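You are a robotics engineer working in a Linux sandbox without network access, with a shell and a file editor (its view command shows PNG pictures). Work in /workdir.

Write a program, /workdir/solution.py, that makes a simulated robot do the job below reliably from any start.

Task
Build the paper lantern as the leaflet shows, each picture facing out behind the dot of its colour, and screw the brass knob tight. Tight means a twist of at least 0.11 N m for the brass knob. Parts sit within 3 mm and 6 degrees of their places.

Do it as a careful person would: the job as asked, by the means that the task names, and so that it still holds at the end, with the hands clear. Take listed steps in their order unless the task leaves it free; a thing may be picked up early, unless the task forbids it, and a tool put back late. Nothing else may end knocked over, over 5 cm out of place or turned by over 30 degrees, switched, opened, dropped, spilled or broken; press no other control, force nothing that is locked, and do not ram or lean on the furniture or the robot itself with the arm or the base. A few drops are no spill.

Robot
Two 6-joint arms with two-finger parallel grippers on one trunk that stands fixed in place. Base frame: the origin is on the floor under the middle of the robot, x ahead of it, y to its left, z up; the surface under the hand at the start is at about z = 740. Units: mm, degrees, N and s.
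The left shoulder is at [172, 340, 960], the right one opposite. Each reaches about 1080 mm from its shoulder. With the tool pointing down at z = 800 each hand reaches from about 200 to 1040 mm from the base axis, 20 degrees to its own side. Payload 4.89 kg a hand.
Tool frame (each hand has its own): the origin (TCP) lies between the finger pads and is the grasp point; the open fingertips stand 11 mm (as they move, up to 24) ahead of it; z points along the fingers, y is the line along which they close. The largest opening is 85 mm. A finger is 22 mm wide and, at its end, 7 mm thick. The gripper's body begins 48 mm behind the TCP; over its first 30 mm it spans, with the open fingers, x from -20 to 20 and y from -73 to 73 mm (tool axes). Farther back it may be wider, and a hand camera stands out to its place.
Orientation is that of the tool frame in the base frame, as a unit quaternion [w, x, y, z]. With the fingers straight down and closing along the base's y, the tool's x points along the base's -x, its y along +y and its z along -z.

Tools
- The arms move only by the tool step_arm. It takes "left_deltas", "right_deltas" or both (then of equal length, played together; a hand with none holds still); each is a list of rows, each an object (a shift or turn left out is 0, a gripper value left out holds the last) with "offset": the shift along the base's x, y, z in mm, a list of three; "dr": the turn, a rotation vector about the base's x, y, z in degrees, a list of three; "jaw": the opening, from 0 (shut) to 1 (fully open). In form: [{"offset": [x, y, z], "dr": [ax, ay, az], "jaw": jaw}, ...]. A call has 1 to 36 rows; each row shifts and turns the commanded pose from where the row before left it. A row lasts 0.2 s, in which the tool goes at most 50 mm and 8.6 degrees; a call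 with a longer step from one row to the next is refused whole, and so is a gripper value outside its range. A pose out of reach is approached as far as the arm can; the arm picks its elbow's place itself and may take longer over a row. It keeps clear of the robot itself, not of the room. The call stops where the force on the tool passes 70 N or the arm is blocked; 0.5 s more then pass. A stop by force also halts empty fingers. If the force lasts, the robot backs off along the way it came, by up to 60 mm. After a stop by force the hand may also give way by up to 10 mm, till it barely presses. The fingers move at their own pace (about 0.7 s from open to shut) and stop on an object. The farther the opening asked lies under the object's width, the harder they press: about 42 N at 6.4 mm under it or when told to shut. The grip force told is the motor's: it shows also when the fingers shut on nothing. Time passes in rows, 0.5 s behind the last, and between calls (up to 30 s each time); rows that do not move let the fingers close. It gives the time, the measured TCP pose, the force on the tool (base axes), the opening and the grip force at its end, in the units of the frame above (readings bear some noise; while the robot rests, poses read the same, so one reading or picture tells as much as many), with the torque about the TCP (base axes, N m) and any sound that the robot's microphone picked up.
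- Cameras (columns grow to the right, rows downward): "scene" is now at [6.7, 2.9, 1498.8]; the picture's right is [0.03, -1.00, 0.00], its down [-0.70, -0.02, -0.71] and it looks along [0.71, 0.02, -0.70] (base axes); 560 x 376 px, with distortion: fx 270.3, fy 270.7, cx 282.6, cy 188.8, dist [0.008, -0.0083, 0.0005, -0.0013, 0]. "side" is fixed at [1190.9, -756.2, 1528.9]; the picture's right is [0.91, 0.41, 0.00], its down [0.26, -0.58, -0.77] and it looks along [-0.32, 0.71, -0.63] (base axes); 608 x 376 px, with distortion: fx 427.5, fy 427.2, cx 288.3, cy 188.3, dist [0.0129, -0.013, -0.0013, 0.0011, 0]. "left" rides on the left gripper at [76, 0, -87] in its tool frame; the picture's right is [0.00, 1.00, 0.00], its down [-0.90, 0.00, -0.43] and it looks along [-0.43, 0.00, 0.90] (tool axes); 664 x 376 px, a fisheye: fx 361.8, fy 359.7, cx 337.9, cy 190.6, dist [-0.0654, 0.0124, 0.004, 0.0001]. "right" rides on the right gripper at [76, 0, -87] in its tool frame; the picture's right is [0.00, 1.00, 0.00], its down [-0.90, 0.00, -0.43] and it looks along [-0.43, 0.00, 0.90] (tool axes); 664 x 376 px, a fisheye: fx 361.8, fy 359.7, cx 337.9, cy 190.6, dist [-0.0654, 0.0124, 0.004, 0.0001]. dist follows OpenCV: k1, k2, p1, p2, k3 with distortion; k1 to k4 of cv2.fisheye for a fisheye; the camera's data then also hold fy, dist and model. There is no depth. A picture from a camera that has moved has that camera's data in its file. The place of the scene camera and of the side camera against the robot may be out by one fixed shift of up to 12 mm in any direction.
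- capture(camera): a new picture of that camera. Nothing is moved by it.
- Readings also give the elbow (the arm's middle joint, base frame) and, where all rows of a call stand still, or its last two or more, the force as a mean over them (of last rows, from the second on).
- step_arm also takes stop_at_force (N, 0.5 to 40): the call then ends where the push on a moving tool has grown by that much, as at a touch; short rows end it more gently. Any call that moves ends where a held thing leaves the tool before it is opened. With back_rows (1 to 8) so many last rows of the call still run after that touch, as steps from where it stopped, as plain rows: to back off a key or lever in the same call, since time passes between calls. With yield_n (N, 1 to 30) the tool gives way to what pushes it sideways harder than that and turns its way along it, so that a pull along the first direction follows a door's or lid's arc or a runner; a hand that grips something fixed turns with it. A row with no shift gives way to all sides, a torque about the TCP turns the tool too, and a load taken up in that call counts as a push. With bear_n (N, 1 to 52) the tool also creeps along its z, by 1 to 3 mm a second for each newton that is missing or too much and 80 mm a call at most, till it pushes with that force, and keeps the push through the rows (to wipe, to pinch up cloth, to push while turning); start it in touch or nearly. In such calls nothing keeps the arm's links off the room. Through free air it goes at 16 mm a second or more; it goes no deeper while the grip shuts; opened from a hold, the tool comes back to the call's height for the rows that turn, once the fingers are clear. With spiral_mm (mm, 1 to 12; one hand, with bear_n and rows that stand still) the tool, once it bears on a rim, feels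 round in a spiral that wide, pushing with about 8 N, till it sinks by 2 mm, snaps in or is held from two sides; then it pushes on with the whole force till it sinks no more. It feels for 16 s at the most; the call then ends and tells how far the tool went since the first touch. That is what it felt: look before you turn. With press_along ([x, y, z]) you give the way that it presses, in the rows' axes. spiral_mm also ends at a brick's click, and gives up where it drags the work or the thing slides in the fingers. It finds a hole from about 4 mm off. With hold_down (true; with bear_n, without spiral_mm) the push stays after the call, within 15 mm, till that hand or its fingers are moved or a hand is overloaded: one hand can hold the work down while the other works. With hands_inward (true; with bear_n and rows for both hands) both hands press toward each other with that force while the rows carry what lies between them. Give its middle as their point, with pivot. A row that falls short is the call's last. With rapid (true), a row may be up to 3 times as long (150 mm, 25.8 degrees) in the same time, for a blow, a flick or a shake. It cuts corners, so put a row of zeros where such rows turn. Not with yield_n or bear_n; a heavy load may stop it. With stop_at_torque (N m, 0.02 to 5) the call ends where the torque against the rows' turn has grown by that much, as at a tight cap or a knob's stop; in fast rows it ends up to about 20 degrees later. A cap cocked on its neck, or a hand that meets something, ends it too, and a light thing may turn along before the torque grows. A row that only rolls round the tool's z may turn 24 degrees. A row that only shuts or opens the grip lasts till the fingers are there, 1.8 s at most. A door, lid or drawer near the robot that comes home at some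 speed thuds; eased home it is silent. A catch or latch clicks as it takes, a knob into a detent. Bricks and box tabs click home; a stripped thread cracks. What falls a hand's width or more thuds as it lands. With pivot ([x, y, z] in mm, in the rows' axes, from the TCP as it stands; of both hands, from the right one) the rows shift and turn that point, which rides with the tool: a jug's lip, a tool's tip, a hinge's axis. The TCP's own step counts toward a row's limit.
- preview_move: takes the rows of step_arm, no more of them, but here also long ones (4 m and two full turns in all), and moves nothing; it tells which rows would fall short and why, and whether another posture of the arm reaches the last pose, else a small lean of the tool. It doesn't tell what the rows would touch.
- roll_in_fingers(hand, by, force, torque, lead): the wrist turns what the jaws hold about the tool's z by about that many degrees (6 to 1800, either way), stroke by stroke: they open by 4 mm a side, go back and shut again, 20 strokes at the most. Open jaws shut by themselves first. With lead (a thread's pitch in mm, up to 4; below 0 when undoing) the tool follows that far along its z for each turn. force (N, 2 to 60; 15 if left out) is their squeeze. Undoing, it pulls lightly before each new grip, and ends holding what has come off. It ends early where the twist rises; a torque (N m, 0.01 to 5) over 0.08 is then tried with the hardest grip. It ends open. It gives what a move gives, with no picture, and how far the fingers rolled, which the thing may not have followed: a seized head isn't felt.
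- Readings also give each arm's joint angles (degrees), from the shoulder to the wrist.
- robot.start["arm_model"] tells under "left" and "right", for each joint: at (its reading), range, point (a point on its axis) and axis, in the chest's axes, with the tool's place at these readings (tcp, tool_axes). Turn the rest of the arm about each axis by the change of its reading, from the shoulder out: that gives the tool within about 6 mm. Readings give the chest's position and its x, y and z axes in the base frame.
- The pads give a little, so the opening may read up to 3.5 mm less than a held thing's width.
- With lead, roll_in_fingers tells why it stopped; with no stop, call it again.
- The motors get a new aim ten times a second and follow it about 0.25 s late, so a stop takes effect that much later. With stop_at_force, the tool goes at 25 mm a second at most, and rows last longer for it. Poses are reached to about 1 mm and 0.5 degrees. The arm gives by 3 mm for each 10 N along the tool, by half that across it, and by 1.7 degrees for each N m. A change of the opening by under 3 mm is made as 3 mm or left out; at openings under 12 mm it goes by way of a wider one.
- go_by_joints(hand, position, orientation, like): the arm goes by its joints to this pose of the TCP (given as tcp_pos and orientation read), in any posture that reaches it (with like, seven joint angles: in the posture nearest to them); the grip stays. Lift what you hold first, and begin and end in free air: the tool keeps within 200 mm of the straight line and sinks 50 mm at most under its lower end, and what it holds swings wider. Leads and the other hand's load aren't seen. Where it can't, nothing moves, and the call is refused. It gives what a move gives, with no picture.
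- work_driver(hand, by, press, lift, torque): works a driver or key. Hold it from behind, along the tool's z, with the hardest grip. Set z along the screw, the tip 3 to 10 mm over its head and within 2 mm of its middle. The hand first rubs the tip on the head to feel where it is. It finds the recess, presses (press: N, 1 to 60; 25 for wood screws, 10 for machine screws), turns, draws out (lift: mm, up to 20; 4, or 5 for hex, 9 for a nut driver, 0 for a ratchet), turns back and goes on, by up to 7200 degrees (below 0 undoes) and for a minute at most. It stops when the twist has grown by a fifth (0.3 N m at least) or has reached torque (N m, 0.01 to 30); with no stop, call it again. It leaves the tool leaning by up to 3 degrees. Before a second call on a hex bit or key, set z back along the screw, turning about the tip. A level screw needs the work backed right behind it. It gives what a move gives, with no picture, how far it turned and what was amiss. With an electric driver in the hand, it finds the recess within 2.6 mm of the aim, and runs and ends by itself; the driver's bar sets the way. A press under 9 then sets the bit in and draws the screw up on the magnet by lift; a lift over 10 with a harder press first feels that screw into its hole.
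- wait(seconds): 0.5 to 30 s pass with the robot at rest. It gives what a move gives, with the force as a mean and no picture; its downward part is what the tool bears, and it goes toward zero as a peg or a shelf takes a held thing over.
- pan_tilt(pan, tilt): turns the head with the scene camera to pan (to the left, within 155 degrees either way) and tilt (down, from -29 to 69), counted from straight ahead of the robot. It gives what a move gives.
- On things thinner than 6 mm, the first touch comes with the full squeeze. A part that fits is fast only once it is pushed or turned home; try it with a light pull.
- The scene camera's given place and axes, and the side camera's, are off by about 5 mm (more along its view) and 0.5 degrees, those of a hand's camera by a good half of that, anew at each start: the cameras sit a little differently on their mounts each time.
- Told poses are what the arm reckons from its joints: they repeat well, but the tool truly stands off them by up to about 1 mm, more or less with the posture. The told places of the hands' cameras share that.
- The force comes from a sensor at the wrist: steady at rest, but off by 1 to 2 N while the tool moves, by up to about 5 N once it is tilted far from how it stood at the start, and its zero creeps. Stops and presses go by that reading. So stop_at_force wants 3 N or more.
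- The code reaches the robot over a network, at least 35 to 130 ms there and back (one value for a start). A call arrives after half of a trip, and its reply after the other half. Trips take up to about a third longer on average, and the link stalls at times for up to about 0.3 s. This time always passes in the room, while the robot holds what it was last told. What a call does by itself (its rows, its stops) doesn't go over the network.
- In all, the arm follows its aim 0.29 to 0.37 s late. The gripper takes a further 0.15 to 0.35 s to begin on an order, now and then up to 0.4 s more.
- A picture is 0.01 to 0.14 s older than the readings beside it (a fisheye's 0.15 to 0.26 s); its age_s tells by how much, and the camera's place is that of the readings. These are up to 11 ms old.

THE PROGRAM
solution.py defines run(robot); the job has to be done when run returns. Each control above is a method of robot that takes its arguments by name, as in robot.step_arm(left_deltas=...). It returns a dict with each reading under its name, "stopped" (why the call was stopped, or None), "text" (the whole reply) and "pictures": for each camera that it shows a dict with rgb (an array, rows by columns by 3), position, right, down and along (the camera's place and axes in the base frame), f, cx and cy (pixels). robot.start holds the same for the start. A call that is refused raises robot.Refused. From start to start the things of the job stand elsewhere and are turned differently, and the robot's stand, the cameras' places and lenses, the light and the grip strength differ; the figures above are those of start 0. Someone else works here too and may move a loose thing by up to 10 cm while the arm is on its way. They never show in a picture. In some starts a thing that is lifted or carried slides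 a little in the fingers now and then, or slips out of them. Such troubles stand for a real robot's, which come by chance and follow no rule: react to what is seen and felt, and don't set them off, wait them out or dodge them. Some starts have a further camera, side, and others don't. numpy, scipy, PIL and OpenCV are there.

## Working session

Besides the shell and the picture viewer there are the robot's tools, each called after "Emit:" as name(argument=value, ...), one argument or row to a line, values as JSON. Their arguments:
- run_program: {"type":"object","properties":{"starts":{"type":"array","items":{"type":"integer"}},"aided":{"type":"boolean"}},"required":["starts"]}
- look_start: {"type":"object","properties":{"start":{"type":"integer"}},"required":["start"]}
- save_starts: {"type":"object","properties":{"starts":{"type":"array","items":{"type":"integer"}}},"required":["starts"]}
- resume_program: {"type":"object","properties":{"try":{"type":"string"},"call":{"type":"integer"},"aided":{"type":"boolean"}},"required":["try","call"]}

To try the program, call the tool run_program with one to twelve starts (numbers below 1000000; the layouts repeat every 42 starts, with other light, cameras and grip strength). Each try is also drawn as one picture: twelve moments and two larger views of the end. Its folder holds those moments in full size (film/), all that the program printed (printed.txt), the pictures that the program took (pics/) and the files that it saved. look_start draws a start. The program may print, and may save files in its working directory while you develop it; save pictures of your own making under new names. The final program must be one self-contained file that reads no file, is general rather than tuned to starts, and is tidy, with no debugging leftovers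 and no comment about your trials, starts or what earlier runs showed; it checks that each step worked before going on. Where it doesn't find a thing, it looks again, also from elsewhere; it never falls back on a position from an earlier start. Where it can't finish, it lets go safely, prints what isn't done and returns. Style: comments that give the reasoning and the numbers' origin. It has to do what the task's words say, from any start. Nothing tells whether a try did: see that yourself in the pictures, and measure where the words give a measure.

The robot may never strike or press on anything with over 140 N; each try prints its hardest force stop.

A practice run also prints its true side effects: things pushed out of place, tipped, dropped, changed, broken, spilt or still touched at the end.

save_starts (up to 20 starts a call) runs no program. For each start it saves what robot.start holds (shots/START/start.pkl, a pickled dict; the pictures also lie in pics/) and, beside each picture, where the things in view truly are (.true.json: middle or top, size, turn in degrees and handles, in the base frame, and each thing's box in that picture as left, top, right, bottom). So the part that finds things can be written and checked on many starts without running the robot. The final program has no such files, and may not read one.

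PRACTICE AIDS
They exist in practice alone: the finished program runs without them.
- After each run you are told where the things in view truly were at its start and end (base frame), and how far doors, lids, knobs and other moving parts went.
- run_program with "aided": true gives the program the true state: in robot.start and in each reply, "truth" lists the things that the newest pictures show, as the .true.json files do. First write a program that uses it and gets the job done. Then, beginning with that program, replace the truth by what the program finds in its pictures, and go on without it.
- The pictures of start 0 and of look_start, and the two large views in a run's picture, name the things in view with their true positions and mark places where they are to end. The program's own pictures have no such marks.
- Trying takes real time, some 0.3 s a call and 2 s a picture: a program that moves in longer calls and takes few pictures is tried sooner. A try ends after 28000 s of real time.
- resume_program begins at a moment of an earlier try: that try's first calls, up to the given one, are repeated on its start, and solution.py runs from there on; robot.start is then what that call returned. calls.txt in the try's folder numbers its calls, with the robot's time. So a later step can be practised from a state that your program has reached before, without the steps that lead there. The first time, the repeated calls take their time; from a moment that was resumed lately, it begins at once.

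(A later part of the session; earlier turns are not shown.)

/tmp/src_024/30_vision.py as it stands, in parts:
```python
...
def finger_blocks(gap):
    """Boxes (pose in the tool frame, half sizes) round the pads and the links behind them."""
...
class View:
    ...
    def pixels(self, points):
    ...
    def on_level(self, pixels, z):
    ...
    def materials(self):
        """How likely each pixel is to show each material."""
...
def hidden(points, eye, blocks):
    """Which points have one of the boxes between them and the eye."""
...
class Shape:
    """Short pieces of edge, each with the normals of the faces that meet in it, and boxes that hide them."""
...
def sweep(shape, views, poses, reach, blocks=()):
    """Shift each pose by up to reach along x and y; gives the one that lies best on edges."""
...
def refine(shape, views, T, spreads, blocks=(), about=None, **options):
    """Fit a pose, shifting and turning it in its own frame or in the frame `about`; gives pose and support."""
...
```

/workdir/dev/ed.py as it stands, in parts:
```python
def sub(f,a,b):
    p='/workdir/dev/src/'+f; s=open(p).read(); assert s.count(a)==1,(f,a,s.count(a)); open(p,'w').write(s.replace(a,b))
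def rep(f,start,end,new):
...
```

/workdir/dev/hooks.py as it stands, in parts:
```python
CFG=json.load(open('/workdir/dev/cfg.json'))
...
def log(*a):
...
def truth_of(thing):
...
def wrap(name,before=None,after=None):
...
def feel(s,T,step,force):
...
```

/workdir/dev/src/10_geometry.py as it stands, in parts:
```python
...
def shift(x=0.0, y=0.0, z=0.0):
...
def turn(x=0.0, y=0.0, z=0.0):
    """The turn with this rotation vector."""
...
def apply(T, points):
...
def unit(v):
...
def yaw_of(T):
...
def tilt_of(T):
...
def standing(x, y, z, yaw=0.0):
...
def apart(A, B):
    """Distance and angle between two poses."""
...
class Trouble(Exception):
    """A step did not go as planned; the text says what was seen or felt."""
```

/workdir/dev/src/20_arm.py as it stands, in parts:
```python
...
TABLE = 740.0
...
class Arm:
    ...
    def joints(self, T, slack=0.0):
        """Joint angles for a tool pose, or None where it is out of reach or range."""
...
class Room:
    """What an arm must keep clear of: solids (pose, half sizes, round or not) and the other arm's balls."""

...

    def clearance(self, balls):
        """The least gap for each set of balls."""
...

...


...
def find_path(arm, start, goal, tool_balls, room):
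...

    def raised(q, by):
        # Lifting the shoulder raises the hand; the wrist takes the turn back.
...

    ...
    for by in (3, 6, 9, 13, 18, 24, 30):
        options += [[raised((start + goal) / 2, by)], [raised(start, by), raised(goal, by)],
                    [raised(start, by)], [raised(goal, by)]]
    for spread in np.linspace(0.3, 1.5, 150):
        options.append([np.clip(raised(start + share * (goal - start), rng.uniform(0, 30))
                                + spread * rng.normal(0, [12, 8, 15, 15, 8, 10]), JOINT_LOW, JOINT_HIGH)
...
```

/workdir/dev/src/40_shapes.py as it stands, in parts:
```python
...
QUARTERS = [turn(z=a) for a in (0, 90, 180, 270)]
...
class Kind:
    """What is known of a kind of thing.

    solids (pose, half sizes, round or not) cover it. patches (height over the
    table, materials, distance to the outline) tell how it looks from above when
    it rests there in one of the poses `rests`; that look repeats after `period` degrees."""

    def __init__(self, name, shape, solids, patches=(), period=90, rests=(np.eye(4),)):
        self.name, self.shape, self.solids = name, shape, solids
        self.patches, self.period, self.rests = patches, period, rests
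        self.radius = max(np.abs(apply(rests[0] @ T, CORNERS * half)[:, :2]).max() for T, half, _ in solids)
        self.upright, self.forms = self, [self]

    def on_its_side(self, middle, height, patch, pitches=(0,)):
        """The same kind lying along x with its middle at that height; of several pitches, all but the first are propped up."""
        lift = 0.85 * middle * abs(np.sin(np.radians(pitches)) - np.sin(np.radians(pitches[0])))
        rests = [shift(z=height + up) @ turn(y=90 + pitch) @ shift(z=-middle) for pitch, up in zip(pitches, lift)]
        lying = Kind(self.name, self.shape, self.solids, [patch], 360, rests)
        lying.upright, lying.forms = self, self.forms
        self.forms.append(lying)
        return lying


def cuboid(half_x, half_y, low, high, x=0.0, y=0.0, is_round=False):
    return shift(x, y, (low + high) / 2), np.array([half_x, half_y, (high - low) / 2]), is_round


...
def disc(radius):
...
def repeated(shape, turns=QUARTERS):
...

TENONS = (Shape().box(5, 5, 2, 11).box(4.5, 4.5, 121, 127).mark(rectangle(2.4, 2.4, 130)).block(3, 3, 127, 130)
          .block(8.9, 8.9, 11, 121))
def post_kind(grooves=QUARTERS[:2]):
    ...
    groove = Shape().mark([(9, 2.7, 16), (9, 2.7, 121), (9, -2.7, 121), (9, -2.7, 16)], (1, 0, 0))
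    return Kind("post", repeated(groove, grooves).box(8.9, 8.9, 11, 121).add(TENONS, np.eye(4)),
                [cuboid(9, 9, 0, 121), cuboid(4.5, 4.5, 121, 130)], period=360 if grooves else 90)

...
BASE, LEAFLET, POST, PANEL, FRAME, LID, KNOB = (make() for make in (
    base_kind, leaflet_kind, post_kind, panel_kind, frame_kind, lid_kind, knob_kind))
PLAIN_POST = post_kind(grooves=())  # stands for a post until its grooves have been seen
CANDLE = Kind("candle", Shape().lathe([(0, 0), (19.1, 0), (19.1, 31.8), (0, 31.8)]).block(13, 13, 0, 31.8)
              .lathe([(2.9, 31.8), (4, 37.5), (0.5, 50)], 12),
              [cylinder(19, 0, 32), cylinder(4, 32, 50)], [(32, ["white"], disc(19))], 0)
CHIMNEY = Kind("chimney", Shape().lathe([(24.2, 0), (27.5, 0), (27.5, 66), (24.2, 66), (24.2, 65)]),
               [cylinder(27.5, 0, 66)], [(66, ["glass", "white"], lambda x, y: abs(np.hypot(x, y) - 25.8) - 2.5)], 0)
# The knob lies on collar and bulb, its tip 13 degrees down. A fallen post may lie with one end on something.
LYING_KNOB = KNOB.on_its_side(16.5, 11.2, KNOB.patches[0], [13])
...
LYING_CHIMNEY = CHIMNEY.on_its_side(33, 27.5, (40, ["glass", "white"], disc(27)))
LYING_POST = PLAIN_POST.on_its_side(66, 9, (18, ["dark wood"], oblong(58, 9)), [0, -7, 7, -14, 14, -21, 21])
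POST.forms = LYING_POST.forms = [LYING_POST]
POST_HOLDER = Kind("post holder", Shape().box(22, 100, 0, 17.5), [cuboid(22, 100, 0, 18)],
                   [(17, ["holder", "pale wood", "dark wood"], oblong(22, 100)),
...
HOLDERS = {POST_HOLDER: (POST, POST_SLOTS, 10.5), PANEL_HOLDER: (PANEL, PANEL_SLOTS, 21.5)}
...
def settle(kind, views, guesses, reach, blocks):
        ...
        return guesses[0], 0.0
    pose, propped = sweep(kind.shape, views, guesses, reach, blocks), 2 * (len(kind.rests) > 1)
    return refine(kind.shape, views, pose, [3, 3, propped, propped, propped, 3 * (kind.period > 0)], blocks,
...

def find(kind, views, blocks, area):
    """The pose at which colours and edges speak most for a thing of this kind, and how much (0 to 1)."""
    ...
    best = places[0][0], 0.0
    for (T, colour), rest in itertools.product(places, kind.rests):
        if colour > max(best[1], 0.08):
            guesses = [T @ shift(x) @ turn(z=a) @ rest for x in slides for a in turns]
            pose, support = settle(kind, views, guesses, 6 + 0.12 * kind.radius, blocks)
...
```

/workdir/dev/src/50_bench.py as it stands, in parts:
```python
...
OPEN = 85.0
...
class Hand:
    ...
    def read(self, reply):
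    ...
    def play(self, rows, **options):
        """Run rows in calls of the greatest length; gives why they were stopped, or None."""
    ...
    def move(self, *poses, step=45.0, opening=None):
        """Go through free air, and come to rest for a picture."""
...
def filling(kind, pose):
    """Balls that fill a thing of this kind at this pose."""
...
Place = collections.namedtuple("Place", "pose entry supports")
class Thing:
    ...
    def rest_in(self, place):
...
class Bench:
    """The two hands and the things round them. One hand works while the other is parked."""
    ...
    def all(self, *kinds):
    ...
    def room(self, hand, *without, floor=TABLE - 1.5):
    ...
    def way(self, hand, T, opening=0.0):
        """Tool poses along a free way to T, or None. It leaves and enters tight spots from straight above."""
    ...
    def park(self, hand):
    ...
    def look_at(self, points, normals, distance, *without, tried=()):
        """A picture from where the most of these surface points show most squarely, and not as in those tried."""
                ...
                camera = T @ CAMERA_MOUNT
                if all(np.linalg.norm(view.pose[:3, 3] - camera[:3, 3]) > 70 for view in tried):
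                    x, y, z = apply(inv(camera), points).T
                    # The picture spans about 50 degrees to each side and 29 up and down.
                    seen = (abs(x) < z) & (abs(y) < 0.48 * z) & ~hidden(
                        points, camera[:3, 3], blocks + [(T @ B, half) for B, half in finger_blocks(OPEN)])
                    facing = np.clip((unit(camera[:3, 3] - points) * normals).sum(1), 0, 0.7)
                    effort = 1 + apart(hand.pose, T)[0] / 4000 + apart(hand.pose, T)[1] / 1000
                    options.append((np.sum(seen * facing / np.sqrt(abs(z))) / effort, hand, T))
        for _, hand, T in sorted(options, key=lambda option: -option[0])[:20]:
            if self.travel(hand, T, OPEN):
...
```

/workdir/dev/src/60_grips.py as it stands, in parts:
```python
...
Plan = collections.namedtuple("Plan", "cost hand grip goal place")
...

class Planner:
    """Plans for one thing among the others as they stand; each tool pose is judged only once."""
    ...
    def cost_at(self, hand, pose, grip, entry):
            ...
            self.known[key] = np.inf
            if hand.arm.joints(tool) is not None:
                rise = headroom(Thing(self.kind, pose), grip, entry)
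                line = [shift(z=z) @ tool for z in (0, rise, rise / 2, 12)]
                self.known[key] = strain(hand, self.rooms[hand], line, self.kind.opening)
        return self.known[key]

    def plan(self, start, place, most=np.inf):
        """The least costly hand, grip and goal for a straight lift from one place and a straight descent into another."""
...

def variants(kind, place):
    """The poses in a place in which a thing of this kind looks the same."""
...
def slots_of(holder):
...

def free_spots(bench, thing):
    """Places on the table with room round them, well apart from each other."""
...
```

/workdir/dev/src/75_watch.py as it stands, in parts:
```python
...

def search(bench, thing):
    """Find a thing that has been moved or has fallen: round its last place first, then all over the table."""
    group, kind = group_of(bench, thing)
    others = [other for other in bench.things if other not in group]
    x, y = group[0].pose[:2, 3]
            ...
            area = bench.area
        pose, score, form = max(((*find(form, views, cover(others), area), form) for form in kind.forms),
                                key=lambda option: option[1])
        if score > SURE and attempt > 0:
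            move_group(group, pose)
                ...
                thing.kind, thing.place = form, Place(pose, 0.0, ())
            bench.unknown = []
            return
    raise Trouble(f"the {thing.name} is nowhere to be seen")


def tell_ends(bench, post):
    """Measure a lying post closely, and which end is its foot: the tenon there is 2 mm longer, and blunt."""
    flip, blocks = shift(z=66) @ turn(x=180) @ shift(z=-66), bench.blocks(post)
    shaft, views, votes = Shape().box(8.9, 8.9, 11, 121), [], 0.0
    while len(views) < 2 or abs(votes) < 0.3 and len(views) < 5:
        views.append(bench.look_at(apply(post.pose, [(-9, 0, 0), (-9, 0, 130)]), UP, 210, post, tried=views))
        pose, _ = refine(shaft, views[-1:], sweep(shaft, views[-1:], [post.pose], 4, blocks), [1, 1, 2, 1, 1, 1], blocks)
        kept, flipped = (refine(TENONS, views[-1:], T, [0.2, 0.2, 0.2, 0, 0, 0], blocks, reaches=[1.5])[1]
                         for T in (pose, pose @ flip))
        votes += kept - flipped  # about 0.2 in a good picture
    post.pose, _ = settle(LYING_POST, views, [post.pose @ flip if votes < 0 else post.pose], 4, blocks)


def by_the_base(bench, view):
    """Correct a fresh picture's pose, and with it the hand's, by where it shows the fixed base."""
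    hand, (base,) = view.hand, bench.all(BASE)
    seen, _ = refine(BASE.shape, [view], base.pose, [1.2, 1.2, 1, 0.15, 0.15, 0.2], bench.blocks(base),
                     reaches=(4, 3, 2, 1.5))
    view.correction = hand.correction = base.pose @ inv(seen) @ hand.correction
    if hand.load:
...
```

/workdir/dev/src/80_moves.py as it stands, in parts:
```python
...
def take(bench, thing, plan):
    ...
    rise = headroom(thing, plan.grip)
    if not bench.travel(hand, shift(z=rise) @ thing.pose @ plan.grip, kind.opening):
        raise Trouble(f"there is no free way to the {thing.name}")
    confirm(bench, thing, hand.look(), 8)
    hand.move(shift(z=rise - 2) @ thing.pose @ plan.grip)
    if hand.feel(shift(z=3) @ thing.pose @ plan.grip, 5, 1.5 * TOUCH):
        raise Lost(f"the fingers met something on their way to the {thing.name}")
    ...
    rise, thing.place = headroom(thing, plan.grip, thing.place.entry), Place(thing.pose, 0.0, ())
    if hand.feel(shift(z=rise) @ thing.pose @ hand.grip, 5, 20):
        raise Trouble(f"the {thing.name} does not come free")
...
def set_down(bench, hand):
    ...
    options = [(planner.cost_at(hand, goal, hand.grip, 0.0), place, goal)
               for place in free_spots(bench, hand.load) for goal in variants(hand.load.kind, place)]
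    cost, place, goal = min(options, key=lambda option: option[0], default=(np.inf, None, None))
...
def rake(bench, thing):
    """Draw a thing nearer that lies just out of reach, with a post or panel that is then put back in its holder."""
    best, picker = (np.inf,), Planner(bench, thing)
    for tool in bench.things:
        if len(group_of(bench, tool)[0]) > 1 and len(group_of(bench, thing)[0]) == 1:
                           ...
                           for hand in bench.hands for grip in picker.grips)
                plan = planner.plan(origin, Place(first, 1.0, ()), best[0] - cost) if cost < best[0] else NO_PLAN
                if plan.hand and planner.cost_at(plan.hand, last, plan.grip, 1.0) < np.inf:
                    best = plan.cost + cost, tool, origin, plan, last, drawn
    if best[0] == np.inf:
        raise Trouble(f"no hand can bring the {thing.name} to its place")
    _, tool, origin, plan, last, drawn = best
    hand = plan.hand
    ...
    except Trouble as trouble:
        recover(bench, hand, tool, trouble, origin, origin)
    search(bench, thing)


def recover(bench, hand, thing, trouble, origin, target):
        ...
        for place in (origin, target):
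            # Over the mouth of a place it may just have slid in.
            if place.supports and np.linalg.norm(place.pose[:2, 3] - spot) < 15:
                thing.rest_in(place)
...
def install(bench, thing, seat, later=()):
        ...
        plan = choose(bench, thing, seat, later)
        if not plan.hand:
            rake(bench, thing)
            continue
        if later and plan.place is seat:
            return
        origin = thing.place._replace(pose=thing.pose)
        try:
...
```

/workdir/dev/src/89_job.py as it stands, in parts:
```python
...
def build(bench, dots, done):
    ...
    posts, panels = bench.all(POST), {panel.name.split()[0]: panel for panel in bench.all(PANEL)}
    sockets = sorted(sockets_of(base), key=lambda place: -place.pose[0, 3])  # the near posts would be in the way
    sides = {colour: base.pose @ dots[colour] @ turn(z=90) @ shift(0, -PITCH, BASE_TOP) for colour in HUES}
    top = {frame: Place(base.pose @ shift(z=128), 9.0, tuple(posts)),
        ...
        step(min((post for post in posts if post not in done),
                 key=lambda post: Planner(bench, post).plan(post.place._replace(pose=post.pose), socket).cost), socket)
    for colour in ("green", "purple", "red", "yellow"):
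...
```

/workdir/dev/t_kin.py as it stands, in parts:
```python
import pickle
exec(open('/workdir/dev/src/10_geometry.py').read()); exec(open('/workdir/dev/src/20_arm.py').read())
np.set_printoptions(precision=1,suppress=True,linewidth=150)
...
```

```bash
cd /workdir/dev; cat > /tmp/e.py <<'E'
from ed import *
# shapes: one resting pose per kind
rep('40_shapes.py','''    solids (pose, half sizes''','''def cuboid''','''    solids (pose, half sizes, round or not) cover it. patches (height over the
    table, materials, distance to the outline) tell how it looks from above when
    it rests there in the pose `rest`; that look repeats after `period` degrees."""

    def __init__(self, name, shape, solids, patches=(), period=90, rest=np.eye(4)):
        self.name, self.shape, self.solids = name, shape, solids
        self.patches, self.period, self.rest = patches, period, rest
        self.radius = max(np.abs(apply(rest @ T, CORNERS * half)[:, :2]).max() for T, half, _ in solids)
        self.upright, self.forms = self, [self]

    def on_its_side(self, middle, height, patches=(), pitch=0):
        """The same kind lying along x with its middle at that height."""
        lying = Kind(self.name, self.shape, self.solids, patches, 360, shift(z=height) @ turn(y=90 + pitch) @ shift(z=-middle))
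        lying.upright, lying.forms = self, self.forms
        self.forms.append(lying)
        return lying


''')
rep('40_shapes.py','# The knob lies on collar','POST_HOLDER = ','''LYING_KNOB = KNOB.on_its_side(16.5, 11.2, KNOB.patches, 13)  # it lies on collar and bulb, its tip 13 degrees down
LYING_CANDLE = CANDLE.on_its_side(16, 19, [(28, ["white"], disc(17))])
LYING_CHIMNEY = CHIMNEY.on_its_side(33, 27.5, [(40, ["glass", "white"], disc(27))])
FALLEN_POST = PLAIN_POST.on_its_side(66, 9)
''')
sub('40_shapes.py','''TENONS = (''','''SHAFT = Shape().box(8.9, 8.9, 11, 121)
TENONS = (''')
sub('40_shapes.py','''repeated(groove, grooves).box(8.9, 8.9, 11, 121).add(TENONS''','''repeated(groove, grooves).add(SHAFT, np.eye(4)).add(TENONS''')
rep('40_shapes.py','''    pose, propped = sweep''','''def find(''','''    pose = sweep(kind.shape, views, guesses, reach, blocks)
    return refine(kind.shape, views, pose, [3, 3, 0, 0, 0, 3 * (kind.period > 0)], blocks, shift(*pose[:3, 3]))


''')
sub('40_shapes.py','''    for (T, colour), rest in itertools.product(places, kind.rests):''','''    for T, colour in places:''')
sub('40_shapes.py','''turn(z=a) @ rest for x''','''turn(z=a) @ kind.rest for x''')
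open('/workdir/dev/src/40_shapes.py','a').write('''

def dark_map(view, others):
    """For each pixel: 1 if it shows dark wood, -1 if not, and 0 where a finger or a known dark thing is seen."""
    known = [(T, half + 2) for thing in others if thing.kind in (POST, PANEL, FRAME, LEAFLET) for T, half, _ in thing.solids]
    floor = view.on_level(np.indices(view.size).T.reshape(-1, 2), TABLE)
    free = ~hidden(floor, view.pose[:3, 3], known + view.blocks).reshape(view.size[::-1])
    return np.pad(np.float32(free * (2 * view.materials["dark wood"] - 1))[1:-1, 1:-1], 1)


def find_post(views, others, area):
    """Like find, for a fallen post, which may lean anyhow: it is the bar that looks darkest from all sides.

    Which end is which is left open."""
    maps, rng = [dark_map(view, others) for view in views], np.random.default_rng(0)

    def darkness(points):
        total = 0
        for view, dark in zip(views, maps):
            u, v = np.moveaxis(np.clip(view.pixels(points) + 0.5, 0, view.size - 1).astype(int), -1, 0)
            total = total + dark[v, u]
        return np.where(points[..., 2] > TABLE, total, -len(views))

    grid = np.mgrid[area[0]:area[1]:6, area[2]:area[3]:6, TABLE + 6:TABLE + 140:6].reshape(3, -1).T
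    # Bars through pairs of the darkest points are tried, then again and again bars near the best of them.
    ends = grid[np.argsort(-darkness(grid))[rng.integers(600, size=(3000, 2))]]
    for spread in (12, 9, 6, 4, 3, 2, 1):
        middles, axes = ends.mean(1, keepdims=True), unit(np.diff(ends, axis=1))
        sides = unit(np.cross(axes, (0.01, 0, 1)))
        scores = np.mean([darkness(middles + np.linspace(-55, 55, 11)[:, None] * axes + 8 * side)
                          for side in (sides, -sides, np.cross(sides, axes), np.cross(axes, sides))], (0, 2))
        best = np.argsort(-scores)[:40]
        ends = np.repeat((middles + [[-55], [55]] * axes)[best], 25, 0) + rng.normal(0, spread, (1000, 2, 3))
    x, y, z = axes[best[0], 0]
    line = standing(*middles[best[0], 0], np.degrees(np.arctan2(y, x))) @ turn(y=np.degrees(np.arccos(z)))
    blocks = [block for thing in others for block in thing.blocks]
    pose, support = max((refine(SHAFT, views, line @ turn(z=roll) @ shift(z=-66), [3, 3, 5, 3, 3, 10], blocks, line,
                                reaches=(5, 4, 3, 2, 1.5)) for roll in range(0, 90, 15)), key=lambda fit: fit[1])
    # As in its resting pose, the face at -x is to be the upper one. Two pictures have to agree on the colour.
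    return min((pose @ T for T in QUARTERS), key=lambda T: T[2, 0]), (support - 0.3) * min(scores.max() / 2, 1)
''')
for f in ('60_grips.py','80_moves.py'):
    p='/workdir/dev/src/'+f; s=open(p).read(); open(p,'w').write(s.replace('rests[0]','rest').replace('LYING_POST','FALLEN_POST'))
# grips
sub('60_grips.py','''handle(FALLEN_POST, 18, 8, 13, 2, (0, 180), 55, spots=[shift(36)])
''','''handle(FALLEN_POST, 18, 8, 18, 2, (0, 180), 55, spots=[shift(x) for x in (36, 0, -36)])
FALLEN_POST.grips += [grip._replace(pose=T @ grip.pose) for T in (np.eye(4), END_OVER_END) for grip in POST.grips]
''')
sub('40_shapes.py','''SHAFT = Shape()''','''END_OVER_END = shift(z=66) @ turn(x=180) @ shift(z=-66)
SHAFT = Shape()''')
sub('60_grips.py','''class Planner:''','''def raised(tool, by):
    """The tool's pose so much higher; where it is tilted to a side, along the pads."""
    return shift(*by * unit(UP - tool[2, 1] * tool[:3, 1])) @ tool


class Planner:''')
sub('60_grips.py','''            if hand.arm.joints(tool) is not None:
                rise = headroom(Thing(self.kind, pose), grip, entry)
                line = [shift(z=z) @ tool for z in (0, rise, rise / 2, 12)]
                self.known[key] = strain(hand, self.rooms[hand], line, self.kind.opening)''',
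'''            if abs(tool[2, 1]) < 0.7 and hand.arm.joints(tool) is not None:
                rise = headroom(Thing(self.kind, pose), grip, entry)
                line = [raised(tool, by) for by in (0, rise, rise / 2, 12)]
                self.known[key] = strain(hand, self.rooms[hand], line, self.kind.opening) + 4 * abs(tool[2, 1])''')
rep('60_grips.py','''    def plan(self, start, place''','''def variants''','''    def plan(self, start, places, most=np.inf):
        """The least costly hand, grip and goal for a straight lift from one place and a straight descent into another."""
        best, goals = NO_PLAN, [(place, goal) for place in places for goal in variants(self.kind, place)]
        for (grip, cost, blind), hand in itertools.product(self.grips, self.rooms):
            if cost < most:
                cost += self.cost_at(hand, start.pose, grip, start.entry)
            for place, goal in goals if cost < most else ():
                total = cost + blind * (place.entry > 0)
                if total < most and total + self.cost_at(hand, goal, grip, place.entry) < most:
                    best = Plan(total + self.cost_at(hand, goal, grip, place.entry), hand, grip, goal, place)
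                    most = best.cost
        return best


''')
rep('60_grips.py','def free_spots',None,'''def free_spots(bench, thing, kind):
    """Places on the table for a thing in that form, with room round them and well apart from each other."""
    spots = np.array([(x, y, TABLE + 10) for x in range(450, 851, 25) for y in range(-450, 451, 25)], float)
    balls = np.c_[spots, np.zeros(len(spots))][:, None]
    gaps = bench.room(bench.hands[0], thing, floor=0).clearance(balls) - 1.42 * kind.radius
    # Roomy spots at an easy distance from the robot come first, and among those the nearer ones.
    merit = (np.minimum(gaps, 110) - 0.3 * abs(spots[:, 0] - 650)
             - 0.05 * np.linalg.norm(spots - thing.pose[:3, 3], axis=1))
    merit[gaps <= 15], chosen = -np.inf, []
    while len(chosen) < 6 and merit.max() > -np.inf:
        chosen.append(spots[merit.argmax()])
        merit[np.linalg.norm(spots - chosen[-1], axis=1) < 120] = -np.inf
    return [Place(standing(x, y, TABLE, yaw) @ kind.rest, 0.0, ()) for x, y, _ in chosen
            for yaw in range(0, kind.period or 1, 45)]


def stopovers(bench, thing, kind):
    """Places to put a thing down in that form so as to take it anew: free slots and sockets, or free spots of table."""
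    if kind not in (POST, PLAIN_POST, PANEL):
        return free_spots(bench, thing, kind)
    places = [place for holder in bench.all(*HOLDERS) if HOLDERS[holder.kind][0].name == kind.name
              for place in slots_of(holder)] + sockets_of(*bench.all(BASE)) * (kind is not PANEL)
    return [place._replace(pose=place.pose @ T) for place in places for T in QUARTERS[:kind.period // 90:1 + (kind is PANEL)]
            if all(apart(place.pose, other.pose)[0] > 20 for other in bench.all(POST, PANEL) if other is not thing)]


def choose(bench, thing, seat, later=()):
    """The plan for a thing's next move: to its seat, or to a stopover where that makes it much easier.

    later holds the things that will stand in the lantern by the time this one goes in. What has
    fallen over is first stood up somewhere, so that it goes to its seat in the usual grip."""
    kind, now, start = thing.kind, Planner(bench, thing), thing.place._replace(pose=thing.pose)
    bench.things += later
    then, places = Planner(bench, thing), stopovers(bench, thing, kind)
    seats = [seat] if kind in (kind.upright, LYING_KNOB) else stopovers(bench, thing, kind.upright)
    del bench.things[len(bench.things) - len(later):]
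    best = then.plan(start, seats)
    most = best.cost - 6  # a second pick is worth as much as a lean of 50 degrees
    for place in places:
        second = then.plan(place, seats, most)
        if second.hand:
            first = now.plan(start, [place], most - second.cost)
            if first.hand:
                best, most = first, first.cost + second.cost - 0.5
    return best
''')
sub('80_moves.py','free_spots(bench, hand.load)','free_spots(bench, hand.load, hand.load.kind)')
sub('80_moves.py','planner.plan(origin, Place(first, 1.0, ()), best','planner.plan(origin, [Place(first, 1.0, ())], best')
sub('89_job.py','.plan(post.place._replace(pose=post.pose), socket)','.plan(post.place._replace(pose=post.pose), [socket])')
# take along the pads
sub('80_moves.py','bench.travel(hand, shift(z=rise) @ thing.pose @ plan.grip, kind.opening)','bench.travel(hand, raised(thing.pose @ plan.grip, rise), kind.opening)')
sub('80_moves.py','hand.move(shift(z=rise - 2) @ thing.pose @ plan.grip)','hand.move(raised(thing.pose @ plan.grip, rise - 2))')
sub('80_moves.py','hand.feel(shift(z=3) @ thing.pose @ plan.grip, 5','hand.feel(raised(thing.pose @ plan.grip, 3), 5')
sub('80_moves.py','hand.feel(shift(z=rise) @ thing.pose @ hand.grip, 5, 20)','hand.feel(raised(thing.pose @ hand.grip, rise), 5, 20)')
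sub('20_arm.py','def raised(q, by)','def lifted(q, by)')
p='/workdir/dev/src/20_arm.py'; s=open(p).read(); open(p,'w').write(s.replace('[raised(','[lifted(').replace(', raised(',', lifted(').replace('clip(raised(','clip(lifted('))
# search
sub('75_watch.py','''        pose, score, form = max(((*find(form, views, cover(others), area), form) for form in kind.forms),
                                key=lambda option: option[1])
        if score > SURE and attempt > 0:''','''        if attempt < 1 + (kind.name == "post"):
            continue
        if kind.name == "post":
            (pose, score), form = find_post(views, others, area), FALLEN_POST
        else:
            pose, score, form = max(((*find(form, views, cover(others), area), form) for form in kind.forms),
                                    key=lambda option: option[1])
        if score > SURE:''')
rep('75_watch.py','def tell_ends','def by_the_base','''def tell_ends(bench, post):
    """Measure a fallen post closely, and which end is its foot: the tenon there is 2 mm longer, and blunt."""
    others, blocks, views = [thing for thing in bench.things if thing is not post], bench.blocks(post), []
    ends, area = apply(post.pose, [(-9, 0, 0), (-9, 0, 130)]), near(bench, post.pose @ shift(z=66), 90)
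    for count in (3, 5):
        while len(views) < count:
            views.append(bench.look_at(ends, UP, 210, post, tried=views))
        pose, votes = find_post(views, others, area)[0], 0.0
        for view in views:
            seen, _ = refine(SHAFT, [view], sweep(SHAFT, [view], [pose], 3, blocks), [1, 1, 2, 0.5, 0.5, 1], blocks)
            kept, flipped = (refine(TENONS, [view], T, [0.2, 0.2, 0.2, 0, 0, 0], blocks, reaches=[1.5])[1]
                             for T in (seen, seen @ END_OVER_END))
            votes += kept - flipped  # about 0.2 in a good picture
        if abs(votes) > 0.3:
            break
    post.pose = pose @ END_OVER_END if votes < 0 else pose


''')
sub('50_bench.py','''                if all(np.linalg.norm(view.pose[:3, 3] - camera[:3, 3]) > 70 for view in tried):
                    x, y, z = apply(inv(camera), points).T
                    # The picture spans about 50 degrees to each side and 29 up and down.
                    seen = (abs(x) < z) & (abs(y) < 0.48 * z) & ~hidden(
                        points, camera[:3, 3], blocks + [(T @ B, half) for B, half in finger_blocks(OPEN)])
                    facing = np.clip((unit(camera[:3, 3] - points) * normals).sum(1), 0, 0.7)
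                    effort = 1 + apart(hand.pose, T)[0] / 4000 + apart(hand.pose, T)[1] / 1000
                    options.append((np.sum(seen * facing / np.sqrt(abs(z))) / effort, hand, T))''',
'''                x, y, z = apply(inv(camera), points).T
                # The picture spans about 50 degrees to each side and 29 up and down.
                seen = (abs(x) < z) & (abs(y) < 0.48 * z) & ~hidden(
                    points, camera[:3, 3], blocks + [(T @ B, half) for B, half in finger_blocks(OPEN)])
                facing = np.clip((unit(camera[:3, 3] - points) * normals).sum(1), 0, 0.7)
                repeats = sum(apart(view.pose, camera)[0] < 0.4 * distance for view in tried)
                effort = 1 + apart(hand.pose, T)[0] / 4000 + apart(hand.pose, T)[1] / 1000 + 10 * repeats
                options.append((np.sum(seen * facing / np.sqrt(abs(z))) / effort, hand, T))''')
sub('80_moves.py','''            # Over the mouth of a place it may just have slid in.
            if place.supports and np.linalg.norm(place.pose[:2, 3] - spot) < 15:''','''            # Over the mouth of a place it may just have slid in; the arm goes on by two rows or so before it stops.
            if place.supports and np.linalg.norm(place.pose[:2, 3] - spot) < 100:''')
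sub('80_moves.py','''    if best[0] == np.inf:
        raise Trouble(f"no hand can bring the {thing.name} to its place")
''','''    if best[0] == np.inf:
        return False
''')
sub('80_moves.py','''with a post or panel that is then put back in its holder."""''','''with a post or panel that is then put back in its holder.

    Gives whether there was a way to do so."""''')
sub('80_moves.py','''origin, origin)
    search(bench, thing)
''','''origin, origin)
    search(bench, thing)
    return True
''')
sub('80_moves.py','''        if not plan.hand:
            rake(bench, thing)
            continue
        if later and plan.place is seat:
            return
''','''        if not plan.hand and rake(bench, thing):
            continue
        if later and (plan.place is seat or not plan.hand):
            return
        if not plan.hand:
            raise Trouble(f"no hand can bring the {thing.name} to its place")
''')
sub('80_moves.py','''    search(bench, thing)
    if thing.kind is FALLEN_POST:
        tell_ends(bench, thing)
''','''    search(bench, thing)
''')
sub('75_watch.py','''            bench.unknown = []
            return
''','''            bench.unknown = []
            if form is FALLEN_POST:
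                tell_ends(bench, thing)
            return
''')
sub('89_job.py','''    sockets = sorted(sockets_of(base), key=lambda place: -place.pose[0, 3])  # the near posts would be in the way
''','''    # The far sockets come first, and of two the one that is farther from the holder: no post is then in the way.
    sockets = sorted(sockets_of(base), key=lambda place: -2 * place.pose[0, 3] - apart(place.pose, posts[0].pose)[0] / 2)
''')
E
./py /tmp/e.py; grep -n 'raised\|lifted' src/20_arm.py; grep -n 'rests\|LYING_POST' src/*.py hooks.py t_plan.py; cat > p_drop.py <<'E'
# practice only: let things fall on purpose to try the recovery
import random
rng=random.Random(os.getcwd())
TODROP=dict(CFG['drop']); DROPPED=[]
_travel=Bench.travel
def travel(b,hand,T,opening=None):
    t=hand.load
    if t and TODROP.get(t.name.split()[-1]) and t not in DROPPED and t is STATE.get('now'):
        TODROP[t.name.split()[-1]]-=1; DROPPED.append(t)
        b.park(b.hands[hand is b.hands[0]]); hand.correction=np.eye(4); rows=hand.rows(b.way(hand,T)); k=rng.randrange(max(len(rows)-4,1))
        rows=rows[:k+4][:35]; rows[min(k,31)]['jaw']=min((t.kind.width+9)/85,1); log('DROP',t.name,'row',k); hand.play(rows+[{'jaw':t.kind.shut/85}])
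    return _travel(b,hand,T,opening)
Bench.travel=travel
_install=install
def install(b,t,seat,later=()):
    if t.name.split()[-1] in CFG['skip']: return
    STATE['now']=t
    try: _install(b,t,seat,later)
    except Trouble as e:
        print('GAVE UP',t.name,e); log('GAVE UP',t.name,e)
        if t.name in('post','frame','lid') or any(h.load for h in b.hands): raise
        b.unknown=[]
screw=inspect=lambda *a:None
E
cat >> hooks.py <<'E'
wrap('find_post',after=lambda r,p,dt,v,o,a:log('   find_post',len(v),'views score %.2f %.1fs'%(r[1],dt),truth_of(Thing(FALLEN_POST,r[0]))))
E
cat t_plan.py | head -60
```

```text
155:    from there. A blocked straight way is bent by one or two points, raised
170:    def lifted(q, by):
177:        options += [[lifted((start + goal) / 2, by)], [lifted(start, by), lifted(goal, by)],
178:                    [lifted(start, by)], [lifted(goal, by)]]
180:        options.append([np.clip(lifted(start + share * (goal - start), rng.uniform(0, 30))
src/40_shapes.py:21:    it rests there in the pose `rest`; that look repeats after `period` degrees."""
src/60_grips.py:65:    """How far the tool rises to take its open fingers, or the thing, clear of the place where the thing rests."""
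src/80_moves.py:50:    Gives whether it went in. Its height rests on the measured grip, so it only serves to tell rim from floor."""
"""Dry run of the whole build on true layouts: no pictures, no physics; checks reach, paths and gaps."""
exec(open('/workdir/dev/vdev.py').read())
from tab import truth
import json
class FR:
    class Refused(Exception): pass
BASES=json.load(open('/workdir/dev/bases.json'))
def world(s):
    fr=FR(); fr.start=pickle.load(open(f'/workdir/shots/{s}/start.pkl','rb')); b=Bench(fr); T=truth(s)
    P=np.array([t['centre'] for t in T if t['name'].endswith('post')]); d=np.linalg.svd(P-P.mean(0))[2][0]
    x,y=BASES[str(s)]; B=standing(x,y,TABLE,90 if P[0,1]>y else -90); b.things.append(Thing(BASE,B))
    H=Thing(POST_HOLDER,standing(*P.mean(0)[:2],TABLE,np.degrees(np.arctan2(d[1],d[0]))-90)); b.things.append(H); holders=[H]
    for t in T:
        if t['name'].endswith('panel') and t['name'].split()[0] in('red','green'):
            holders.append(Thing(PANEL_HOLDER,true_pose(t)@shift(54,0,-6))); holders[-1].pose[2,3]=TABLE; b.things.append(holders[-1])
    slots=[p for h in holders for p in slots_of(h)]
    for t in T:
        for k,K in KINDS.items():
            if t['name'].endswith(k) and 'holder' not in k and k!='base':
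                th=Thing(K,true_pose(t)); b.things.append(th)
                if K in (POST,PANEL): th.place=min(slots,key=lambda p:apart(p.pose,th.pose)[0])._replace(pose=th.pose)
                if K is PANEL: th.name=t['name'].split()[0]+' panel'
    if not b.all(LEAFLET): b.things.append(Thing(LEAFLET,B@shift(0,360,0)))
    b.walls=[(B@shift(k*780,0,0),np.array([100,900,900]),False) for k in (1,-1)]
    for h in b.hands: h.told=h.parking; h.joints=h.arm.joints(h.pose); h.gap=85
    dots={c:turn(z=a-90) for c,a in (('green',180),('purple',270),('red',90),('yellow',0))}
    return b,dots
OUT=[]; ST=dict(rows=0)
def play(s,rows,**o):
    b=ST['b']; ST['rows']+=len(rows)+5
    for r in rows:
        T=s.told.copy(); T=turn(*r.get('dr',(0,0,0)))@T; T[:3,3]=s.told[:3,3]+r.get('offset',np.zeros(3))
        lim=3 if o.get('rapid') else 1
        assert np.linalg.norm(r.get('offset',0))<=50*lim and np.linalg.norm(r.get('dr',0))<=8.6*lim,r
        q=s.arm.joints(T,4.5)
        if q is None: OUT.append('!!range%s'%np.round(s.arm.joints(T,999) if s.arm.joints(T,999) is not None else s.joints*1000)); q=s.joints
        if np.abs(q-s.joints).max()>30: OUT.append('!!jump')
        s.told,s.joints=T,q
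        if 'jaw' in r: s.gap=max(r['jaw']*OPEN,ST['w'])
        if s.load: s.load.pose=s.pose@inv(s.grip)
        if ST.get('trav'):
            B=s.arm.balls(q,s.balls()); G=b.room(s,s.load).gaps(B)[0]; g=G.min()
            if np.linalg.norm(r.get('offset',np.zeros(3))[:2])>3:
                ST['gap']=min(ST['gap'],g)
                if g<5: OUT.append('<%d:%.0f@%s>'%(G.argmin(),g,np.round(B[0,G.argmin()])))
        if o.get('stop_at_torque'):
            ST['turned']+=np.linalg.norm(r['dr'])
            if ST['turned']>2160: s.torque=np.array([0,0,.2]); return 'torque'
def feel(s,T,step,force):
    T=T.copy(); hit=False
    if s.load and ST.get('goal') is not None:
        low=ST['goal'][2,3]-(T@inv(s.grip))[2,3]
        if low>0: T[2,3]+=low; hit=True
    s.play(s.rows([T],step,2.0)); return hit
Hand.play=play; Hand.feel=feel; Hand.look=lambda s:None
confirm=measure_grip=by_the_base=lambda *a:None
search=lambda b,t:OUT.append('[raked %s]'%np.round(t.pose[:2,3]))
follow=has_caught=tighten=lambda *a:True
def wrap(n,pre=None,post=None,owner=None):
    f=getattr(owner,n) if owner else globals()[n]
```

```bash
cd /workdir/dev; sed -n 60,100p t_plan.py; ./py t_plan.py 0 12 18 35 2>&1 | cut -c1-900
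```

```text
    f=getattr(owner,n) if owner else globals()[n]
    def g(*a,**k):
        if pre: pre(*a,**k)
        r=f(*a,**k)
        if post: post(r,*a,**k)
        return r
    setattr(owner,n,g) if owner else globals().update({n:g})
wrap('take',lambda b,t,p:(ST.update(w=t.kind.width,goal=None),OUT.append('%s:%s%d%s'%(t.name[:2],p.hand.name[0],round(np.degrees(np.arcsin(-p.grip[2,0]))),'' if p.place.entry and p.place.pose[2,3]>TABLE+7.5 or t.kind is POST and p.place.supports and p.place.supports[0].kind is BASE else '*'))))
wrap('put',lambda b,h,p,g:ST.update(goal=g))
wrap('wrist_stroke',None,lambda r,*a:(ST.update(w=24.8),OUT.append('screw:%s%d/%d'%(r[0].name[0],round(180-tilt_of(r[1][0])),7.5*(len(r[1])-1)))))
wrap('travel',lambda *a:ST.update(trav=1),lambda *a:ST.update(trav=0),Bench)
def recover(b,h,t,trouble,*o): raise trouble
if __name__=='__main__':
    for s in (map(int,sys.argv[1:]) if sys.argv[1:] else range(42)):
        b,dots=world(s); OUT.clear(); t0=time.time(); ST.update(b=b,rows=0,gap=99,turned=0,w=0)
        try: build(b,dots,[]); [b.park(h) for h in b.hands]
        except Trouble as e: OUT.append('!!'+str(e))
        print(s,'%d,%d'%tuple(b.things[0].pose[:2,3]),' '.join(OUT),'gap %.0f rows %d %.0fs'%(ST['gap'],ST['rows'],time.time()-t0),flush=True)
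0 850,0 ca:l0 ch:l5 po:l20 po:l20 po:l10 po:l10 gr:r15 pu:r15 re:r15 ye:r35 fr:r35 li:l5 kn:l-68 screw:l10/120 gap 20 rows 3528 16s
12 850,-50 pu:r10 [raked [1013.  -90.]] fr:r30* ca:l5 ch:l25 po:l25 po:l15 po:l10 po:l10 gr:r10 pu:r15 re:r15 ye:r30 fr:r0 li:l10 kn:r-68 screw:r0/270 gap 20 rows 3738 44s
18 850,0 kn:l-77* ca:l5 ch:l5 po:l20 po:l15 po:l5 po:l10 gr:r15 pu:r15 re:r15 ye:r35 fr:r20 li:l5 kn:l-68 screw:l10/120 gap 19 rows 3680 16s
35 900,-50 po:l15 [raked [1016. -144.]] ca:r30 ch:l15 po:l15 po:r15 po:l25 po:l20 po:l10 gr:r15 pu:r15 re:r20 ye:r15* ye:r50 fr:r5 li:l20 kn:l-68 screw:r20/120 gap 7 rows 4328 33s
```

```bash
cd /workdir/dev; cat > t_fallen.py <<'E'
src=open('/workdir/dev/t_plan.py').read(); exec(src[:src.index('OUT=[]')])
rng=np.random.default_rng(int(sys.argv[2])); what=sys.argv[1]
for s in range(int(sys.argv[2]),42,4):
    b,dots=world(s); base=b.all(BASE)[0]; posts=b.all(POST)
    if what=='post':
        for k in (CANDLE,CHIMNEY): b.all(k)[0].rest_in(Place(base.pose@shift(z=17.5),8,(base,)))
        socks=sorted(sockets_of(base),key=lambda p:-p.pose[0,3]); n=rng.integers(4)
        for p,k in zip(posts[:n],socks): p.rest_in(k)
        t=posts[n]; K=FALLEN_POST; seat=socks[n]
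    else:
        t=b.all(globals()[what])[0]; K=t.kind.forms[-1]; seat=Place(base.pose@shift(z=17.5),8,(base,))
    room=b.room(b.hands[0],t,floor=0)
    while True:
        T=standing(*(base.pose[:2,3]+rng.normal([0,100],[90,130])),TABLE,rng.uniform(0,360))@K.rest
        if room.clearance(filling(K,T)[None])[0]>1: break
    t.kind=K; t.pose=T; t.place=Place(T,0,()); out=[]; t0=time.time()
    for _ in range(4):
        p=choose(b,t,seat)
        if not p.hand: out.append('NONE'); break
        out.append('%s %.1f %s%s'%(p.hand.name,p.cost,p.goal[:3,3].round(),'up' if tilt_of(p.goal)<45 else 'flat')); t.rest_in(p.place._replace(pose=p.goal))
        if tilt_of(p.goal)<45: break
    print(s,apply(T,(0,0,66 if what=='post' else 20)).round(),'yaw %.0f'%yaw_of(T@inv(K.rest)),out,'%.0fs'%(time.time()-t0))
E
(./py t_fallen.py post 0 & ./py t_fallen.py post 1; wait) 2>&1 | cut -c1-200;  (./py t_fallen.py CANDLE 2 & ./py t_fallen.py CHIMNEY 3; wait) 2>&1 | cut -c1-200
```

```text
1 [831. 108. 749.] yaw -62 ['left 2.6 [559. 200. 749.]flat', 'left 4.1 [798.  -2. 747.]up'] 15s
5 [852. 197. 749.] yaw 10 ['left 2.5 [609. 300. 749.]flat', 'left 5.3 [689. 466. 747.]up'] 24s
9 [820. 275. 749.] yaw -136 ['left 5.1 [763. 377. 747.]up'] 2s
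13 [932.  97. 749.] yaw 170 ['right 8.0 [802. -48. 747.]up'] 10s
17 [805.  85. 749.] yaw -101 ['left 7.6 [752.  -2. 747.]up'] 8s
21 [881. -45. 749.] yaw -62 ['left 14.6 [600. 159. 749.]flat', 'left 4.3 [848. -52. 747.]up'] 20s
25 [ 653. -105.  749.] yaw 23 ['right 4.6 [848.  -2. 747.]up'] 2s
29 [791. 162. 749.] yaw -132 ['left 4.2 [913. 432. 747.]up'] 1s
33 [664. 278. 749.] yaw 92 ['left 4.4 [848. -98. 747.]up'] 1s
37 [736. 211. 749.] yaw 164 ['right 6.4 [752.   2. 747.]up'] 5s
41 [ 837. -148.  749.] yaw 131 ['right 4.8 [652. -98. 747.]up'] 1s
0 [838. 183. 749.] yaw 6 ['left 12.8 [923. 459. 747.]up'] 18s
4 [709. 129. 749.] yaw -112 ['left 9.4 [747. 440. 747.]up'] 12s
8 [786.  70. 749.] yaw -171 ['left 6.4 [ 752. -148.  747.]up'] 7s
12 [921. 244. 749.] yaw -154 ['left 4.8 [898.  -2. 747.]up'] 1s
16 [722. 190. 749.] yaw -136 ['left 4.4 [798. -52. 747.]up'] 1s
20 [912. 221. 749.] yaw -77 ['left 2.7 [384. 200. 749.]flat', 'left 4.1 [798.  -2. 747.]up'] 17s
24 [819. 132. 749.] yaw 38 ['left 4.6 [748.  -2. 747.]up'] 1s
28 [740. 222. 749.] yaw -87 ['left 4.3 [848. -48. 747.]up'] 1s
32 [752. -66. 749.] yaw -24 ['NONE'] 20s
36 [752. 318. 749.] yaw -26 ['left 10.5 [748.  98. 747.]up'] 10s
40 [874. 205. 749.] yaw -7 ['left 2.5 [384. 375. 749.]flat', 'left 4.8 [886. 330. 747.]up'] 18s
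3 [ 930. -320.  768.] yaw -72 ['NONE'] 12s
7 [569. -17. 768.] yaw -96 ['left 1.8 [450. 250. 740.]up'] 2s
11 [1162.  131.  768.] yaw -174 ['NONE'] 10s
15 [944. 109. 768.] yaw 113 ['left 1.4 [500. 275. 740.]up'] 1s
19 [796. 118. 768.] yaw 170 ['left 1.3 [650. 175. 740.]up'] 1s
23 [856. 149. 768.] yaw 107 ['left 1.5 [600. 400. 740.]up'] 1s
27 [593. 270. 768.] yaw 79 ['left 2.0 [525. 450. 740.]up'] 1s
31 [705. 148. 768.] yaw -114 ['right 1.5 [ 525. -400.  740.]up'] 2s
35 [910. 184. 768.] yaw 53 ['left 2.3 [500. 350. 740.]up'] 1s
39 [708.  85. 768.] yaw -46 ['left 1.8 [475. 300. 740.]up'] 3s
2 [480. 380. 759.] yaw -98 ['left 2.7 [725. 250. 740.]up'] 3s
6 [703. 130. 759.] yaw 54 ['right 1.2 [589. -11. 759.]flat', 'left 2.9 [600. 125. 740.]up'] 14s
10 [639. 167. 759.] yaw -114 ['right 2.5 [ 475. -175.  740.]up'] 4s
14 [718.  89. 759.] yaw -81 ['left 2.8 [650. 450. 740.]up'] 3s
18 [755. 203. 759.] yaw 170 ['left 4.9 [536. 414. 759.]flat', 'left 2.6 [450. 425. 740.]up'] 17s
22 [ 606. -122.  759.] yaw 38 ['left 2.8 [600. 450. 740.]up'] 3s
26 [924. 163. 759.] yaw -115 ['NONE'] 12s
30 [862. 130. 759.] yaw 146 ['left 5.0 [525. 350. 740.]up'] 2s
34 [687. 110. 759.] yaw -50 ['left 12.6 [686. 211. 759.]flat', 'left 2.6 [450. 250. 740.]up'] 16s
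38 [709. 129. 759.] yaw -139 ['right 2.4 [ 475. -450.  740.]up'] 3s
```

```bash
cd /workdir/dev; echo '{"checkpoints":true,"patch":"/workdir/dev/p_drop.py","drop":{"post":4},"skip":["panel","frame","lid","knob"]}' > cfg.json; cat > drops.sh <<'E'
#!/bin/bash
for d in /workdir/runs/$1*; do echo "--- $d"; grep -h -E 'DROP|GAVE|found|== choose|ends|find_post|!! (take|put|tell|search)|leant|RAKE' $d/log.txt | awk '/DROP/{p=1} p' | sed -e 's/T\[[a-z]* d/d/' -e 's/  */ /g' | cut -c1-${2:-120}; done
E
chmod +x drops.sh
```

```text
(no output)
```

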